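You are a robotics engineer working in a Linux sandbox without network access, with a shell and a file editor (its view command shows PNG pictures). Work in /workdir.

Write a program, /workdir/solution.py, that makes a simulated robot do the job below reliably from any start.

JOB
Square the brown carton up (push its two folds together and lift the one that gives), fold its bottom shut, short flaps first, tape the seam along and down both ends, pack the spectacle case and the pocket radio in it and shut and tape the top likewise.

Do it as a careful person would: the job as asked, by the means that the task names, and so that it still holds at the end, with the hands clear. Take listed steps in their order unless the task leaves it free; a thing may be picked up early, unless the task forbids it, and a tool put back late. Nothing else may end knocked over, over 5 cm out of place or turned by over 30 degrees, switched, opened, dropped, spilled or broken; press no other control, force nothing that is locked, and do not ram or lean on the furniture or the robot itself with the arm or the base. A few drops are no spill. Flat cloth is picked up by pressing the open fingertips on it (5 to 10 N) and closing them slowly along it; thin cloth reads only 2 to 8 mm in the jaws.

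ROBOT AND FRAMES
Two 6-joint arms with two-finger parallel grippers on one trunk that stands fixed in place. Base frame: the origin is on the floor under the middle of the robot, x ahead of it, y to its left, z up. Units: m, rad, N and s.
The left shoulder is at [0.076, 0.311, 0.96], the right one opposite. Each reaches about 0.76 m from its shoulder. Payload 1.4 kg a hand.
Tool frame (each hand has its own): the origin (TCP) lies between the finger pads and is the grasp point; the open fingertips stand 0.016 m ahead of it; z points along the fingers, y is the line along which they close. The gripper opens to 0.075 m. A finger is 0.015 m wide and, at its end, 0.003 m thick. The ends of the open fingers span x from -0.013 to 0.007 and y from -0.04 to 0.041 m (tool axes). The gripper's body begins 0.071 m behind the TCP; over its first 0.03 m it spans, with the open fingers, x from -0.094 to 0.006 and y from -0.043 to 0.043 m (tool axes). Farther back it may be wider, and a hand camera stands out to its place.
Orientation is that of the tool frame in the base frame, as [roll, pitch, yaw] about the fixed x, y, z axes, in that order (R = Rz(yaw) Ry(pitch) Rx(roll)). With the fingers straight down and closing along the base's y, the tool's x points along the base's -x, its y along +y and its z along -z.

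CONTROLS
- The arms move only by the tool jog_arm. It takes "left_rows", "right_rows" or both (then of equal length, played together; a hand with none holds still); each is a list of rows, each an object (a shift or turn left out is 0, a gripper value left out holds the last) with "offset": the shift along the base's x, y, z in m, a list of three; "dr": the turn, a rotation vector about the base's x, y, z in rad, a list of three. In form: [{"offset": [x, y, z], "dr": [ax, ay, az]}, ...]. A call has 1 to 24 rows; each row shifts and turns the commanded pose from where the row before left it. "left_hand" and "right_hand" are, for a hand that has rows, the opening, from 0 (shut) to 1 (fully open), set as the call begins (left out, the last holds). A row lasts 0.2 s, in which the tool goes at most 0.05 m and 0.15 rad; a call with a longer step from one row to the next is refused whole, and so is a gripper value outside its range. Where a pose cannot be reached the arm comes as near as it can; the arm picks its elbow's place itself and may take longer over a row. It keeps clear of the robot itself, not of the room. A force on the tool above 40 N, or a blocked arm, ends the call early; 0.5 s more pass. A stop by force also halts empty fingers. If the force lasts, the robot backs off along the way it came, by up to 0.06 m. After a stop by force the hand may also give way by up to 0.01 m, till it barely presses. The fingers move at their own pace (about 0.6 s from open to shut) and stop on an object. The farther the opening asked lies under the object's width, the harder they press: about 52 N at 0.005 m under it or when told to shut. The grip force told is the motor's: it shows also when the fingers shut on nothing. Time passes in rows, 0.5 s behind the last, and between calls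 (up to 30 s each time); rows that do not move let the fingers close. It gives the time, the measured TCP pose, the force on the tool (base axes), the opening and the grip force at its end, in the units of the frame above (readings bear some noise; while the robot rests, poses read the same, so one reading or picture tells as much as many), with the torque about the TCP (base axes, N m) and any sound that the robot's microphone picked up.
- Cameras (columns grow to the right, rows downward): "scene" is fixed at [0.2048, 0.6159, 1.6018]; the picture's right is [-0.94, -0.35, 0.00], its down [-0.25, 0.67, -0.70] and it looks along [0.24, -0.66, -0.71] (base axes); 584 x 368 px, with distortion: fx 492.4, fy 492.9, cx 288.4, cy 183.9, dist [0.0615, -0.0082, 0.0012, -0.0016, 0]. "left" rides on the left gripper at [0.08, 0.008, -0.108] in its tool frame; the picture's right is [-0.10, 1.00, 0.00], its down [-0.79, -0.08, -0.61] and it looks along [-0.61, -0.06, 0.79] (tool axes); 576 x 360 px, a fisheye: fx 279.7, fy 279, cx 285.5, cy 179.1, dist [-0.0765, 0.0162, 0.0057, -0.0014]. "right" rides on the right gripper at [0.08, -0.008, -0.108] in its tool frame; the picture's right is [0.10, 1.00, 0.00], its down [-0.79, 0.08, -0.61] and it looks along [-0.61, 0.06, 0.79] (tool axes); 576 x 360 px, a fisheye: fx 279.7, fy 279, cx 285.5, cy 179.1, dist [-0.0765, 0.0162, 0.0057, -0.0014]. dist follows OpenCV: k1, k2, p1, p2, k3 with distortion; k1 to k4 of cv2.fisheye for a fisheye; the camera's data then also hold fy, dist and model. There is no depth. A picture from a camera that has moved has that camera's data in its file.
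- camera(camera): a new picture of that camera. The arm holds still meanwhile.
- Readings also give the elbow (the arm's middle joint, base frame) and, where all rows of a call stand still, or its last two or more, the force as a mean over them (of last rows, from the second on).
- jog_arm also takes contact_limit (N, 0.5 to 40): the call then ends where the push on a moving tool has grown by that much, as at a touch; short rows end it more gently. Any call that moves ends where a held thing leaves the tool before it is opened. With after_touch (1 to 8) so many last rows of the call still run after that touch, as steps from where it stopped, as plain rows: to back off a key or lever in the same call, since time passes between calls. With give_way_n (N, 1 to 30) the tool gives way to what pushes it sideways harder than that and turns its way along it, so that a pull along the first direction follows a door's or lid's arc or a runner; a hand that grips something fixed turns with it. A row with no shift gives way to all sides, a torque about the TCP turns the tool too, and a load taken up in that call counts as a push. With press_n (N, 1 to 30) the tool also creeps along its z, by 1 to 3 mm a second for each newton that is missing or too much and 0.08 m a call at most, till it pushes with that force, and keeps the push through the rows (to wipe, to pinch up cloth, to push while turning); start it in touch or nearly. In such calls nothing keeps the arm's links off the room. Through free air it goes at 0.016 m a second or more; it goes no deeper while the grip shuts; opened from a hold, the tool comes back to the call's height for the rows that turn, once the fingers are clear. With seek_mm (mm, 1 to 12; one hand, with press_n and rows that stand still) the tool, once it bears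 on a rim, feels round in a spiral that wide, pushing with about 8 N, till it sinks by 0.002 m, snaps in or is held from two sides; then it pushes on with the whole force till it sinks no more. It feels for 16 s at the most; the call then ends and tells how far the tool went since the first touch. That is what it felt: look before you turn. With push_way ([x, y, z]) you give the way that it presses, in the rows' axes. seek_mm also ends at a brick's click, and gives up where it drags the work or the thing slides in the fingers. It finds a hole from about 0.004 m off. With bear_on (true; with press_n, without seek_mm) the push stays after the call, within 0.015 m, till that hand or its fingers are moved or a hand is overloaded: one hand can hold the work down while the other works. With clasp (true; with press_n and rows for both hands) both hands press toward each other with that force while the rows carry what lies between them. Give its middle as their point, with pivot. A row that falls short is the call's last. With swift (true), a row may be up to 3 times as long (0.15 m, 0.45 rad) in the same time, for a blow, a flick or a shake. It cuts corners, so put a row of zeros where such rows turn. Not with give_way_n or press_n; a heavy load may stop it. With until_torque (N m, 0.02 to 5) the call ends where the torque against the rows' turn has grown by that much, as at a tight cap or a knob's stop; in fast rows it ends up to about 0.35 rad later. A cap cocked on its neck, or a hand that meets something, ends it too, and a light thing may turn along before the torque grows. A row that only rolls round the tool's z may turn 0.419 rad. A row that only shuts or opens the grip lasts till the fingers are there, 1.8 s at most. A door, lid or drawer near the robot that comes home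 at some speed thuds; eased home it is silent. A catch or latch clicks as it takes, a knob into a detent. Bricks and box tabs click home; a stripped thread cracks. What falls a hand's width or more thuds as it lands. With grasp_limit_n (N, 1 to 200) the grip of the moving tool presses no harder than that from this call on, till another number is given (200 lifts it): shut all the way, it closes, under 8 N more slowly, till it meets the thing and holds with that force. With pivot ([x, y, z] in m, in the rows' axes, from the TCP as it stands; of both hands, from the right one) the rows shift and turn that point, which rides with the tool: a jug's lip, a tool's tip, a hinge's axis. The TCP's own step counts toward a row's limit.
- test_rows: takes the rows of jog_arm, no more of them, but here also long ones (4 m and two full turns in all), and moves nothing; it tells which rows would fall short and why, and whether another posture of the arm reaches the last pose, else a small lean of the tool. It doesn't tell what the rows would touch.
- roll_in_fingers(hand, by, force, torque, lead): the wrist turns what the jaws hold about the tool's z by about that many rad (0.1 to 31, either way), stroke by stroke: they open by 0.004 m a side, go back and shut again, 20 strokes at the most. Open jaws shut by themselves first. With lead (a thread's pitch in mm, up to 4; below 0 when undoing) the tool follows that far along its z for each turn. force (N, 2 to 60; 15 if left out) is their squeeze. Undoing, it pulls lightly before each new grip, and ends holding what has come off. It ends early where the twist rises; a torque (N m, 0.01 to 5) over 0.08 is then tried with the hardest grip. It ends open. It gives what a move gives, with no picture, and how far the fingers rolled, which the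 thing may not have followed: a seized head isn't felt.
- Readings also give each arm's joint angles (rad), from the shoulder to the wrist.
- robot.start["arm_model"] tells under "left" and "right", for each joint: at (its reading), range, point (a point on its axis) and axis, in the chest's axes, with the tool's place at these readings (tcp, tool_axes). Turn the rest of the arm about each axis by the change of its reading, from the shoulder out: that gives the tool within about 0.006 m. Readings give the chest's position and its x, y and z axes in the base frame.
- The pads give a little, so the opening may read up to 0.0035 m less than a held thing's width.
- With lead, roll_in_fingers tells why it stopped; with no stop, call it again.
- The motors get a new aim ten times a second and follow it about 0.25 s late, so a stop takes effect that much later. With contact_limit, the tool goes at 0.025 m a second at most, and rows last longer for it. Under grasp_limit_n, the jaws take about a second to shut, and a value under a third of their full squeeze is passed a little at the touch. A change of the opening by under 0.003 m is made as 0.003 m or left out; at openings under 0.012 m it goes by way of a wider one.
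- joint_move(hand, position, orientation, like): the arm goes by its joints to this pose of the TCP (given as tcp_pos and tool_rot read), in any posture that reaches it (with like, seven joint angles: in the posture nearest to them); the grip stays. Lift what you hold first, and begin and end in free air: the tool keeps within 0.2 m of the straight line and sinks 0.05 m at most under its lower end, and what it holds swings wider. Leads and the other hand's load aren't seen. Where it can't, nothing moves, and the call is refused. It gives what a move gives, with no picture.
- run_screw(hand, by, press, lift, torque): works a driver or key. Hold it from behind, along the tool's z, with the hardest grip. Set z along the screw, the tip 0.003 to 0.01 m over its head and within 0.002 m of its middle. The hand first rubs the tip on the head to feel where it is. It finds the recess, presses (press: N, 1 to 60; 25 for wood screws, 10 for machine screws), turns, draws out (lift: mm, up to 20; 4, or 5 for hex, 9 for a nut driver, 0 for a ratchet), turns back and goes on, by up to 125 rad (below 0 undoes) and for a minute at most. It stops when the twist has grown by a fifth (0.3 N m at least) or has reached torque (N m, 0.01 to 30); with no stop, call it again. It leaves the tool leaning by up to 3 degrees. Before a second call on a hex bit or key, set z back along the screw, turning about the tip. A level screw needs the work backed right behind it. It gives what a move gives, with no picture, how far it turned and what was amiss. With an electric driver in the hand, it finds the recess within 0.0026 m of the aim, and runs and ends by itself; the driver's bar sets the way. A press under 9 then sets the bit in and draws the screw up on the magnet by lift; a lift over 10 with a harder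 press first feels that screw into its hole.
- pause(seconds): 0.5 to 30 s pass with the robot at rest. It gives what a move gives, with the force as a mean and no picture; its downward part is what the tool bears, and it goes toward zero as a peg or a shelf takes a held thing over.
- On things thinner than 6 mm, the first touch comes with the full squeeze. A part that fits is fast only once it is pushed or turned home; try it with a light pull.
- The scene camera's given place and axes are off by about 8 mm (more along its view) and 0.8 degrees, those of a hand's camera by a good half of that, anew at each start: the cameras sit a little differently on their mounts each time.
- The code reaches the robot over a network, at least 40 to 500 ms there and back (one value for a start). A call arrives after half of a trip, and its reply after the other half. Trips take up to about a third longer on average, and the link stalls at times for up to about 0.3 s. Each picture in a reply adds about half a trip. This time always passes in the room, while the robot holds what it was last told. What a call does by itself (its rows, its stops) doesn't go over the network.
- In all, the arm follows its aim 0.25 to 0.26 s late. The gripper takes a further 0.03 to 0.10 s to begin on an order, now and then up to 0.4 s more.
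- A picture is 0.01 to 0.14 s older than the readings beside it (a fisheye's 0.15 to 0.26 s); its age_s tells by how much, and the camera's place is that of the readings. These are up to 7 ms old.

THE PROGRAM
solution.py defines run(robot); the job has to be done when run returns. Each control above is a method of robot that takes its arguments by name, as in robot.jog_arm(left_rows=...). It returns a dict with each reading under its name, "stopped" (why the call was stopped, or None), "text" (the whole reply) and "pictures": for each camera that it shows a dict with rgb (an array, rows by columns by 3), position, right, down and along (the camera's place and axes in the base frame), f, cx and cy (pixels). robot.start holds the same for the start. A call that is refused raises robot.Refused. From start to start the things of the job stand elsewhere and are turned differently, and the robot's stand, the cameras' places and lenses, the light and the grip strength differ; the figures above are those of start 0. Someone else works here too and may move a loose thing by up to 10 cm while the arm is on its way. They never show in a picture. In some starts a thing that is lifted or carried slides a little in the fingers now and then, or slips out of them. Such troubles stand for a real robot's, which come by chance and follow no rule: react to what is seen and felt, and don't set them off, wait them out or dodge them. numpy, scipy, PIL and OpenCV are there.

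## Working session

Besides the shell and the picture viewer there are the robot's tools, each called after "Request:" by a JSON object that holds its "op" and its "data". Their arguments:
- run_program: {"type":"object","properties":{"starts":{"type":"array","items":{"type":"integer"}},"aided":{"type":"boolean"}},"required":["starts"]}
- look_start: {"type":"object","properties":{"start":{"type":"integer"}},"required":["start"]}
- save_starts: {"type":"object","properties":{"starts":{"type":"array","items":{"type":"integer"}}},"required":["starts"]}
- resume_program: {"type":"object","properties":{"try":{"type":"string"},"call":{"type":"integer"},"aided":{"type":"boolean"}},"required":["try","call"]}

Start 0 reads:
time: 0.0
left_tcp_pos: [0.2565, 0.4722, 0.9598]
left_tool_rot: [3.122, 0.0, -3.14]
left_force: [-0.3, -0.8, 0.1]
left_ft_torque: [0.01, 0.0, -0.02]
left_finger_gap: 0.075
left_grasp_force: 0.1
left_joint angles: [-0.613, 0.084, 0.0, 1.819, 1.229, 1.587, -0.611]
left_elbow: [0.094, 0.3241, 1.223]
right_tcp_pos: [0.2669, -0.4541, 1.0141]
right_tool_rot: [-3.126, -0.002, -3.14]
right_force: [0.6, 0.5, -0.1]
right_ft_torque: [-0.01, 0.0, 0.02]
right_finger_gap: 0.075
right_grasp_force: 0.0
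right_joint angles: [-0.543, 0.084, 0.0, 1.604, 1.447, 1.585, -0.545]
right_elbow: [0.0961, -0.3222, 1.223]
chest position: [0.0, 0.0, 0.96]
chest axes: [[1.0, 0.0, 0.0], [0.0, 1.0, 0.0], [0.0, 0.0, 1.0]]
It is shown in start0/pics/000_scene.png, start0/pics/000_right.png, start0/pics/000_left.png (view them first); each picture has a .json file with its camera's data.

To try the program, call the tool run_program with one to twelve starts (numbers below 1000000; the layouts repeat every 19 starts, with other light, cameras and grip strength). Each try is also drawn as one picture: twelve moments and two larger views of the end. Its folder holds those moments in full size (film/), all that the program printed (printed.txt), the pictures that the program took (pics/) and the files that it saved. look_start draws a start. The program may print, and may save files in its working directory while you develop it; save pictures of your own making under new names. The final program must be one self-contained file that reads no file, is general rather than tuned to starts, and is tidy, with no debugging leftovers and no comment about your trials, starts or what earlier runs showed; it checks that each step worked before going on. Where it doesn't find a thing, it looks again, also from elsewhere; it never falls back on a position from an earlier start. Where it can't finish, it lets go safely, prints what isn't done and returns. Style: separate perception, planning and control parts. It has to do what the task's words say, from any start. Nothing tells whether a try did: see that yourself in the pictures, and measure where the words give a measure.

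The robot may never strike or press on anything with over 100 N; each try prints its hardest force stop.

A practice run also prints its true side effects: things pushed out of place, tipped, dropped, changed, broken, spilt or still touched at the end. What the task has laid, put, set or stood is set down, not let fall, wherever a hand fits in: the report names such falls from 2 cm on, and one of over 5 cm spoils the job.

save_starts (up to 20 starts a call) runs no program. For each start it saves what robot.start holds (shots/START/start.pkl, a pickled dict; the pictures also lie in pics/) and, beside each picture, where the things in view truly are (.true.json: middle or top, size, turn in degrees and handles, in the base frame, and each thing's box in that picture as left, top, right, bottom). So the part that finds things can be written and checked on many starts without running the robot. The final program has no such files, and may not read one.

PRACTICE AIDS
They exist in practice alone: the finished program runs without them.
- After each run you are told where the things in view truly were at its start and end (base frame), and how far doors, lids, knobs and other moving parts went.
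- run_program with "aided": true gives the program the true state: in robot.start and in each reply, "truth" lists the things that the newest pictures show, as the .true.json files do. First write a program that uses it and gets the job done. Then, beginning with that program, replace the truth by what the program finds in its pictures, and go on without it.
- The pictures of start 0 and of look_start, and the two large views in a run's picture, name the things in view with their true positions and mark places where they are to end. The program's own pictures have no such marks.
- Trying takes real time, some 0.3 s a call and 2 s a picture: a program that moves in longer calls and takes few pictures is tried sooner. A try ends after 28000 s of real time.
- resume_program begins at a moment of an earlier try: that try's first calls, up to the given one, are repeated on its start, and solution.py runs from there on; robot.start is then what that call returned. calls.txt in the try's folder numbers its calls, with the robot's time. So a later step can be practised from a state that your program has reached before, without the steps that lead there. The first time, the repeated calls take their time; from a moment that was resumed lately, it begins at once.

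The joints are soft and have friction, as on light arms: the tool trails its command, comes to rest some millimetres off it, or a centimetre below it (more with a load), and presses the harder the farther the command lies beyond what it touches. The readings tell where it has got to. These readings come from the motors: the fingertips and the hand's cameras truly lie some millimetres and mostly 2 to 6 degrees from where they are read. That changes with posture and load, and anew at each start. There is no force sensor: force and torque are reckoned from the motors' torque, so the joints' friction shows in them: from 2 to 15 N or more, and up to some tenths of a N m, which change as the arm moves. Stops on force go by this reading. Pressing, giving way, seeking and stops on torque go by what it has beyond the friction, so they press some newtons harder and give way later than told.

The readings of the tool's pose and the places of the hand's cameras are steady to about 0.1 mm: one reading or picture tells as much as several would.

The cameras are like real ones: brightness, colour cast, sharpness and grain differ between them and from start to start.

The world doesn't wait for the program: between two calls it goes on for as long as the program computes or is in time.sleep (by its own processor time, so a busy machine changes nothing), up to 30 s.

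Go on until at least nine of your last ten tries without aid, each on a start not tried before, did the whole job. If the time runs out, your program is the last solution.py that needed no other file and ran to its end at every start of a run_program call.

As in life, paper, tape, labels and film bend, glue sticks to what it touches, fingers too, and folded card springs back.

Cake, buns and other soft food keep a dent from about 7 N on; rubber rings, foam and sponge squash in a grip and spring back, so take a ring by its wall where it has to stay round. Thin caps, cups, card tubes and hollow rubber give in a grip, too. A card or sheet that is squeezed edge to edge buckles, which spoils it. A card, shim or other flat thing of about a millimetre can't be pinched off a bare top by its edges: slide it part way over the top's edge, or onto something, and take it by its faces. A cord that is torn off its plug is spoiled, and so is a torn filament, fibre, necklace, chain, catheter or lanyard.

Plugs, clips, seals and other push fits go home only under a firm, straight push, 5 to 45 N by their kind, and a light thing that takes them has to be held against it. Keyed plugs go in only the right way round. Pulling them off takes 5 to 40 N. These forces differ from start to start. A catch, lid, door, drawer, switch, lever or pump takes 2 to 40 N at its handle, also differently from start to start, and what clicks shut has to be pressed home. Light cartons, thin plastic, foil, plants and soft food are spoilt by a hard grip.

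```bash
cd /workdir; ls -laR . | head -50; cat start0/pics/*.json; nproc; free -g; python3 -c "import cv2, scipy, numpy; print(cv2.__version__, scipy.__version__, numpy.__version__)"
```

```text
.:
total 16
drwxr-xr-x  4 agent agent 4096 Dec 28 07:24 .
drwxr-xr-x 22 root  root  4096 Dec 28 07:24 ..
drwxr-xr-x  2 agent agent 4096 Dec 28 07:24 pics
drwxr-xr-x  3 agent agent 4096 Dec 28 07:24 start0

./pics:
total 8
drwxr-xr-x 2 agent agent 4096 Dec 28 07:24 .
drwxr-xr-x 4 agent agent 4096 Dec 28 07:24 ..

./start0:
total 12
drwxr-xr-x 3 agent agent 4096 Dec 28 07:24 .
drwxr-xr-x 4 agent agent 4096 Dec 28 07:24 ..
drwxr-xr-x 2 agent agent 4096 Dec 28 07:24 pics

./start0/pics:
total 912
drwxr-xr-x 2 agent agent   4096 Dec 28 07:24 .
drwxr-xr-x 3 agent agent   4096 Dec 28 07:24 ..
-rw-r--r-- 1 agent agent    273 Jan  1  1970 000_left.json
-rw-r--r-- 1 agent agent 267716 Jan  1  1970 000_left.png
-rw-r--r-- 1 agent agent    274 Jan  1  1970 000_right.json
-rw-r--r-- 1 agent agent 281374 Jan  1  1970 000_right.png
-rw-r--r-- 1 agent agent    277 Jan  1  1970 000_scene.json
-rw-r--r-- 1 agent agent 356966 Jan  1  1970 000_scene.png
{"position": [0.1774, 0.4789, 1.0675], "right": [0.0954, 0.9953, 0.0171], "down": [0.7881, -0.086, 0.6096], "along": [0.6082, -0.0447, -0.7926], "f": 279.7, "cx": 285.5, "cy": 179.1, "fy": 279.0, "dist": [-0.0765, 0.0162, 0.0057, -0.0014], "model": "fisheye", "age_s": 0.2}{"position": [0.1876, -0.4599, 1.122], "right": [-0.1001, 0.9948, -0.0157], "down": [0.7883, 0.089, 0.6088], "along": [0.607, 0.0487, -0.7932], "f": 279.7, "cx": 285.5, "cy": 179.1, "fy": 279.0, "dist": [-0.0765, 0.0162, 0.0057, -0.0014], "model": "fisheye", "age_s": 0.203}{"position": [0.2048, 0.6159, 1.6018], "right": [-0.9375, -0.348, 0.0], "down": [-0.2484, 0.6692, -0.7003], "along":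 [0.2437, -0.6565, -0.7138], "f": 492.4, "cx": 288.4, "cy": 183.9, "fy": 492.9, "dist": [0.0615, -0.0082, 0.0012, -0.0016, 0], "model": "radial", "age_s": 0.021}2
               total        used        free      shared  buff/cache   available
Mem:               3           0           3           0           0           3
Swap:              0           0           0
4.12.0 1.16.1 2.3.5
```

View /workdir/start0/pics/000_scene.png

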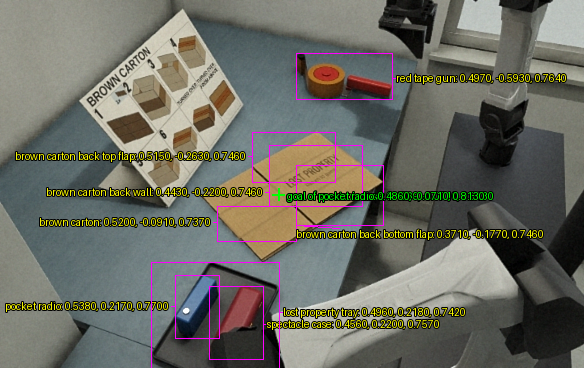

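View /workdir/start0/pics/000_left.png

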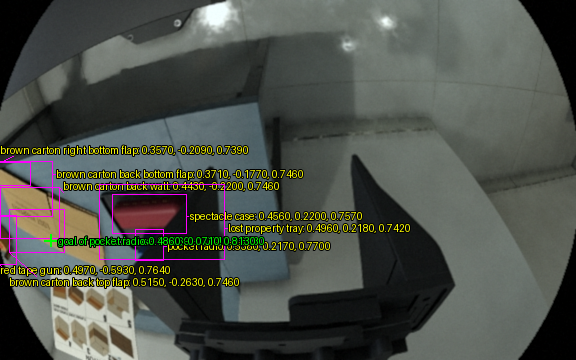

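View /workdir/start0/pics/000_right.png

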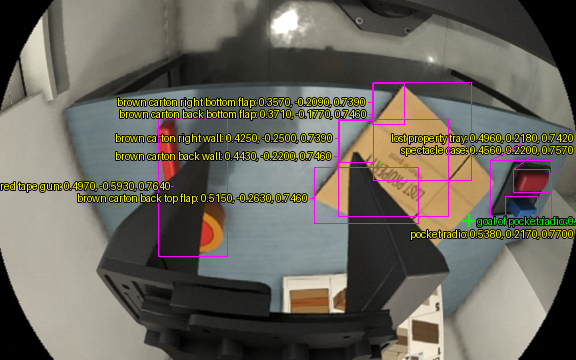

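Request:
{"op": "save_starts", "data": {"starts": [0,1,2,3,4,5,6,7,8,9,10,11,12,13,14,15,16,17,18]}}

```text
shots/0: start.pkl, pics/000_scene.true.json, pics/000_right.true.json, pics/000_left.true.json
shots/1: start.pkl, pics/000_scene.true.json, pics/000_right.true.json, pics/000_left.true.json
shots/2: start.pkl, pics/000_scene.true.json, pics/000_right.true.json, pics/000_left.true.json
shots/3: start.pkl, pics/000_scene.true.json, pics/000_right.true.json, pics/000_left.true.json
shots/4: start.pkl, pics/000_scene.true.json, pics/000_right.true.json, pics/000_left.true.json
shots/5: start.pkl, pics/000_scene.true.json, pics/000_right.true.json, pics/000_left.true.json
shots/6: start.pkl, pics/000_scene.true.json, pics/000_right.true.json, pics/000_left.true.json
shots/7: start.pkl, pics/000_scene.true.json, pics/000_right.true.json, pics/000_left.true.json
shots/8: start.pkl, pics/000_scene.true.json, pics/000_right.true.json, pics/000_left.true.json
shots/9: start.pkl, pics/000_scene.true.json, pics/000_right.true.json, pics/000_left.true.json
shots/10: start.pkl, pics/000_scene.true.json, pics/000_right.true.json, pics/000_left.true.json
shots/11: start.pkl, pics/000_scene.true.json, pics/000_right.true.json, pics/000_left.true.json
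shots/12: start.pkl, pics/000_scene.true.json, pics/000_right.true.json, pics/000_left.true.json
shots/13: start.pkl, pics/000_scene.true.json, pics/000_right.true.json, pics/000_left.true.json
shots/14: start.pkl, pics/000_scene.true.json, pics/000_right.true.json, pics/000_left.true.json
shots/15: start.pkl, pics/000_scene.true.json, pics/000_right.true.json, pics/000_left.true.json
shots/16: start.pkl, pics/000_scene.true.json, pics/000_right.true.json, pics/000_left.true.json
shots/17: start.pkl, pics/000_scene.true.json, pics/000_right.true.json, pics/000_left.true.json
shots/18: start.pkl, pics/000_scene.true.json, pics/000_right.true.json, pics/000_left.true.json
```

```bash
cd /workdir; ls -R shots/0; cat shots/0/pics/*.true.json; python3 -c "
import pickle,pprint
d=pickle.load(open('shots/0/start.pkl','rb'))
for k,v in d.items():
    if k=='pictures':
        for c,p in v.items(): print(c,{a:(b if a!='rgb' else b.shape) for a,b in p.items()})
    else: print(k, v)
"
```

```text
shots/0:
pics
start.pkl

shots/0/pics:
000_left.json
000_left.png
000_left.true.json
000_right.json
000_right.png
000_right.true.json
000_scene.json
000_scene.png
000_scene.true.json
{"time_s": 0.0, "things": [{"name": "brown carton", "centre": [0.52, -0.091, 0.737], "size": [0.22, 0.091, 0.004], "yaw": -121.0, "tilt": 0, "foot_top_z": [0.735, 0.738]}, {"name": "spectacle case", "centre": [0.456, 0.22, 0.757], "size": [0.052, 0.15, 0.036], "yaw": 0.0, "tilt": 0, "foot_top_z": [0.739, 0.775], "box": [112, 194, 186, 233]}, {"name": "brown carton inside", "top": [0.486, -0.071, 0.813], "size": [0.208, 0.138], "yaw": -121.0}, {"name": "pocket radio", "centre": [0.538, 0.217, 0.77], "size": [0.1, 0.03, 0.062], "yaw": 86.0, "tilt": 0, "foot_top_z": [0.739, 0.801], "box": [135, 229, 163, 260]},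 {"name": "brown carton right wall", "centre": [0.425, -0.25, 0.739], "moves": "turns", "axis": [-0.86, 0.51, 0.0], "pivot": [0.464, -0.185, 0.738], "now": 2.0, "shut_open": [90.0, 0.0]}, {"name": "brown carton right bottom flap", "centre": [0.357, -0.209, 0.739], "handles": [[0.343, -0.173, 0.739]], "moves": "turns", "axis": [0.51, 0.86, -0.03], "pivot": [0.389, -0.228, 0.739], "now": -0.0, "shut_open": [90.0, 0.0], "box": [-4, 162, 30, 185]}, {"name": "red tape gun", "centre": [0.497, -0.593, 0.764], "size": [0.307, 0.125, 0.058], "yaw": -3.0, "tilt": 0, "foot_top_z": [0.735, 0.793], "handles": [[0.402, -0.606, 0.764]], "box": [-10, 215, 16, 264]}, {"name": "brown carton back wall", "centre": [0.443, -0.22, 0.746], "moves": "turns", "axis": [-0.86, 0.51, 0.0], "pivot": [0.387, -0.314, 0.744], "now": 178.0, "shut_open": [90.0, 0.0], "box": [0, 187, 59, 238]}, {"name": "brown carton back bottom flap", "centre": [0.371, -0.177, 0.746], "handles": [[0.327, -0.192, 0.746]], "moves": "turns", "axis": [-0.51, -0.86, 0.0], "pivot": [0.404, -0.196, 0.746], "now": 0.0, "shut_open": [90.0, 0.0], "box": [-6, 161, 52, 216]}, {"name": "brown carton back top flap", "centre": [0.515, -0.263, 0.746], "handles": [[0.541, -0.278, 0.746]], "moves": "turns", "axis": [0.51, 0.86, 0.0], "pivot": [0.482, -0.243, 0.746], "now": 0.0, "shut_open": [90.0, 0.0], "box": [9, 209, 64, 252]}, {"name": "lost property tray", "centre": [0.496, 0.218, 0.742], "size": [0.16, 0.22, 0.014], "yaw": -2.0, "tilt": 0, "foot_top_z": [0.735, 0.749], "box": [99, 184, 224, 259]}]}{"time_s": 0.0, "things": [{"name": "brown carton", "centre": [0.52, -0.091, 0.737], "size": [0.22, 0.091, 0.004], "yaw": -121.0, "tilt": 0, "foot_top_z": [0.735, 0.738]}, {"name": "spectacle case", "centre": [0.456, 0.22, 0.757], "size": [0.052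, 0.15, 0.036], "yaw": 0.0, "tilt": 0, "foot_top_z": [0.739, 0.775], "box": [513, 169, 549, 192]}, {"name": "brown carton inside", "top": [0.486, -0.071, 0.813], "size": [0.208, 0.138], "yaw": -121.0}, {"name": "pocket radio", "centre": [0.538, 0.217, 0.77], "size": [0.1, 0.03, 0.062], "yaw": 86.0, "tilt": 0, "foot_top_z": [0.739, 0.801], "box": [505, 196, 537, 222]}, {"name": "brown carton right wall", "centre": [0.425, -0.25, 0.739], "moves": "turns", "axis": [-0.86, 0.51, 0.0], "pivot": [0.464, -0.185, 0.738], "now": 2.0, "shut_open": [90.0, 0.0], "box": [339, 120, 373, 162]}, {"name": "brown carton right bottom flap", "centre": [0.357, -0.209, 0.739], "handles": [[0.343, -0.173, 0.739]], "moves": "turns", "axis": [0.51, 0.86, -0.03], "pivot": [0.389, -0.228, 0.739], "now": -0.0, "shut_open": [90.0, 0.0], "box": [372, 83, 404, 124]}, {"name": "red tape gun", "centre": [0.497, -0.593, 0.764], "size": [0.307, 0.125, 0.058], "yaw": -3.0, "tilt": 0, "foot_top_z": [0.735, 0.793], "handles": [[0.402, -0.606, 0.764]], "box": [158, 118, 227, 256]}, {"name": "brown carton back wall", "centre": [0.443, -0.22, 0.746], "moves": "turns", "axis": [-0.86, 0.51, 0.0], "pivot": [0.387, -0.314, 0.744], "now": 178.0, "shut_open": [90.0, 0.0], "box": [338, 119, 448, 216]}, {"name": "brown carton back bottom flap", "centre": [0.371, -0.177, 0.746], "handles": [[0.327, -0.192, 0.746]], "moves": "turns", "axis": [-0.51, -0.86, 0.0], "pivot": [0.404, -0.196, 0.746], "now": 0.0, "shut_open": [90.0, 0.0], "box": [373, 82, 471, 180]}, {"name": "brown carton back top flap", "centre": [0.515, -0.263, 0.746], "handles": [[0.541, -0.278, 0.746]], "moves": "turns", "axis": [0.51, 0.86, 0.0], "pivot": [0.482, -0.243, 0.746], "now": 0.0, "shut_open": [90.0, 0.0], "box": [314, 167, 418, 223]}, {"name":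 "lost property tray", "centre": [0.496, 0.218, 0.742], "size": [0.16, 0.22, 0.014], "yaw": -2.0, "tilt": 0, "foot_top_z": [0.735, 0.749], "box": [490, 160, 551, 217]}]}{"time_s": 0.0, "things": [{"name": "brown carton", "centre": [0.52, -0.091, 0.737], "size": [0.22, 0.091, 0.004], "yaw": -121.0, "tilt": 0, "foot_top_z": [0.735, 0.738], "box": [217, 206, 296, 241]}, {"name": "spectacle case", "centre": [0.456, 0.22, 0.757], "size": [0.052, 0.15, 0.036], "yaw": 0.0, "tilt": 0, "foot_top_z": [0.739, 0.775], "box": [209, 286, 263, 359]}, {"name": "brown carton inside", "top": [0.486, -0.071, 0.813], "size": [0.208, 0.138], "yaw": -121.0}, {"name": "pocket radio", "centre": [0.538, 0.217, 0.77], "size": [0.1, 0.03, 0.062], "yaw": 86.0, "tilt": 0, "foot_top_z": [0.739, 0.801], "box": [175, 275, 219, 338]}, {"name": "brown carton right wall", "centre": [0.425, -0.25, 0.739], "moves": "turns", "axis": [-0.86, 0.51, 0.0], "pivot": [0.464, -0.185, 0.738], "now": 2.0, "shut_open": [90.0, 0.0]}, {"name": "brown carton right bottom flap", "centre": [0.357, -0.209, 0.739], "handles": [[0.343, -0.173, 0.739]], "moves": "turns", "axis": [0.51, 0.86, -0.03], "pivot": [0.389, -0.228, 0.739], "now": -0.0, "shut_open": [90.0, 0.0]}, {"name": "red tape gun", "centre": [0.497, -0.593, 0.764], "size": [0.307, 0.125, 0.058], "yaw": -3.0, "tilt": 0, "foot_top_z": [0.735, 0.793], "handles": [[0.402, -0.606, 0.764]], "box": [296, 53, 392, 99]}, {"name": "brown carton back wall", "centre": [0.443, -0.22, 0.746], "moves": "turns", "axis": [-0.86, 0.51, 0.0], "pivot": [0.387, -0.314, 0.744], "now": 178.0, "shut_open": [90.0, 0.0], "box": [269, 145, 362, 206]}, {"name": "brown carton back bottom flap", "centre": [0.371, -0.177, 0.746], "handles": [[0.327, -0.192, 0.746]], "moves": "turns", "axis": [-0.51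, -0.86, 0.0], "pivot": [0.404, -0.196, 0.746], "now": 0.0, "shut_open": [90.0, 0.0], "box": [296, 165, 383, 225]}, {"name": "brown carton back top flap", "centre": [0.515, -0.263, 0.746], "handles": [[0.541, -0.278, 0.746]], "moves": "turns", "axis": [0.51, 0.86, 0.0], "pivot": [0.482, -0.243, 0.746], "now": 0.0, "shut_open": [90.0, 0.0], "box": [252, 132, 335, 182]}, {"name": "lost property tray", "centre": [0.496, 0.218, 0.742], "size": [0.16, 0.22, 0.014], "yaw": -2.0, "tilt": 0, "foot_top_z": [0.735, 0.749], "box": [151, 262, 279, 373]}]}stopped None
text time: 0.0
left_tcp_pos: [0.2565, 0.4722, 0.9598]
left_tool_rot: [3.122, 0.0, -3.14]
left_force: [-0.3, -0.8, 0.1]
left_ft_torque: [0.01, 0.0, -0.02]
left_finger_gap: 0.075
left_grasp_force: 0.1
left_joint angles: [-0.613, 0.084, 0.0, 1.819, 1.229, 1.587, -0.611]
left_elbow: [0.094, 0.3241, 1.223]
right_tcp_pos: [0.2669, -0.4541, 1.0141]
right_tool_rot: [-3.126, -0.002, -3.14]
right_force: [0.6, 0.5, -0.1]
right_ft_torque: [-0.01, 0.0, 0.02]
right_finger_gap: 0.075
right_grasp_force: 0.0
right_joint angles: [-0.543, 0.084, 0.0, 1.604, 1.447, 1.585, -0.545]
right_elbow: [0.0961, -0.3222, 1.223]
chest position: [0.0, 0.0, 0.96]
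chest axes: [[1.0, 0.0, 0.0], [0.0, 1.0, 0.0], [0.0, 0.0, 1.0]]
time 0.0
left_tcp_pos [0.2565, 0.4722, 0.9598]
left_tool_rot [3.122, 0.0, -3.14]
left_force [-0.3, -0.8, 0.1]
left_ft_torque [0.01, 0.0, -0.02]
left_finger_gap 0.075
left_grasp_force 0.1
left_joint angles [-0.613, 0.084, 0.0, 1.819, 1.229, 1.587, -0.611]
left_elbow [0.094, 0.3241, 1.223]
right_tcp_pos [0.2669, -0.4541, 1.0141]
right_tool_rot [-3.126, -0.002, -3.14]
right_force [0.6, 0.5, -0.1]
right_ft_torque [-0.01, 0.0, 0.02]
right_finger_gap 0.075
right_grasp_force 0.0
right_joint angles [-0.543, 0.084, 0.0, 1.604, 1.447, 1.585, -0.545]
right_elbow [0.0961, -0.3222, 1.223]
chest position [0.0, 0.0, 0.96]
chest axes [[1.0, 0.0, 0.0], [0.0, 1.0, 0.0], [0.0, 0.0, 1.0]]
scene {'position': array([0.2048, 0.6159, 1.6018]), 'right': array([-0.9375, -0.348 ,  0.    ]), 'down': array([-0.2484,  0.6692, -0.7003]), 'along': array([ 0.2437, -0.6565, -0.7138]), 'f': 492.4, 'cx': 288.4, 'cy': 183.9, 'fy': 492.9, 'dist': array([ 0.0615, -0.0082,  0.0012, -0.0016,  0.    ]), 'model': 'radial', 'age_s': 0.021, 'rgb': (368, 584, 3)}
right {'position': array([ 0.1876, -0.4599,  1.122 ]), 'right': array([-0.1001,  0.9948, -0.0157]), 'down': array([0.7883, 0.089 , 0.6088]), 'along': array([ 0.607 ,  0.0487, -0.7932]), 'f': 279.7, 'cx': 285.5, 'cy': 179.1, 'fy': 279.0, 'dist': array([-0.0765,  0.0162,  0.0057, -0.0014]), 'model': 'fisheye', 'age_s': 0.203, 'rgb': (360, 576, 3)}
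left {'position': array([0.1774, 0.4789, 1.0675]), 'right': array([0.0954, 0.9953, 0.0171]), 'down': array([ 0.7881, -0.086 ,  0.6096]), 'along': array([ 0.6082, -0.0447, -0.7926]), 'f': 279.7, 'cx': 285.5, 'cy': 179.1, 'fy': 279.0, 'dist': array([-0.0765,  0.0162,  0.0057, -0.0014]), 'model': 'fisheye', 'age_s': 0.2, 'rgb': (360, 576, 3)}
arm_model {'left': {'at': [-0.61313, 0.08378, 0.0, 1.81933, 1.22801, 1.58598, -0.61174], 'range': [[-2.58309, 3.01942], [-1.53589, 2.05949], [0.0, 0.0], [0.03491, 3.05433], [-1.53589, 1.53589], [0.03491, 3.10669], [-2.05949, 2.05949]], 'point': [[0.06, 0.3, -0.0409], [0.0764, 0.3115, 0.0], [0.0764, 0.3115, 0.0], [0.0944, 0.3242, 0.2631], [0.2998, 0.4687, 0.2399], [0.3328, 0.4919, 0.1663], [0.3005, 0.4698, 0.1306]], 'axis': [[0.0, 0.0, -1.0], [-0.5754, 0.8179, 0.0], [0.0, 0.0, 0.0], [-0.5754, 0.8179, 0.0], [-0.5754, 0.8179, 0.0], [0.8178, 0.5754, 0.0106], [0.0001, -0.0185, 0.9998]], 'slides': [False, False, False, False, False, False, False], 'tcp': [0.2565, 0.4722, -0.0004], 'tool_axes': [[-1.0, -0.0015, 0.0], [-0.0015, 0.9998, 0.0185], [-0.0001, 0.0185, -0.9998]]}, 'right': {'at': [-0.54332, 0.08412, 0.0, 1.60308, 1.44758, 1.58424, -0.54524], 'range': [[-2.58309, 3.01942], [-1.53589, 2.05949], [0.0, 0.0], [0.03491, 3.05433], [-1.53589, 1.53589], [0.03491, 3.10669], [-2.05949, 2.05949]], 'point': [[0.06, -0.3, -0.0409], [0.0771, -0.3103, 0.0], [0.0771, -0.3103, 0.0], [0.0961, -0.3218, 0.2631], [0.3104, -0.4512, 0.2942], [0.3446, -0.4719, 0.2205], [0.3108, -0.452, 0.1849]], 'axis': [[0.0, 0.0, 1.0], [0.517, 0.856, 0.0], [0.0, 0.0, 0.0], [0.517, 0.856, 0.0], [0.517, 0.856, 0.0], [-0.856, 0.517, -0.0067], [-0.0012, -0.015, -0.9999]], 'slides': [False, False, False, False, False, False, False], 'tcp': [0.2666, -0.454, 0.054], 'tool_axes':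 [[-1.0, -0.0019, 0.0012], [-0.002, 0.9999, -0.015], [-0.0012, -0.015, -0.9999]]}}
```

```bash
cd /workdir; python3 -c "
from PIL import Image
ims=[Image.open(f'shots/{i}/pics/000_scene.png') for i in range(19)]
W,H=ims[0].size
for n,r in enumerate([range(0,9),range(9,18)]):
    m=Image.new('RGB',(W*3,H*3))
    for k,i in enumerate(r): m.paste(ims[i],((k%3)*W,(k//3)*H))
    m.save(f'pics/m{n}.png')
im=ims[0].resize((W*3,H*3),Image.LANCZOS); im.save('pics/s0.png')
"
```

```text
(no output)
```

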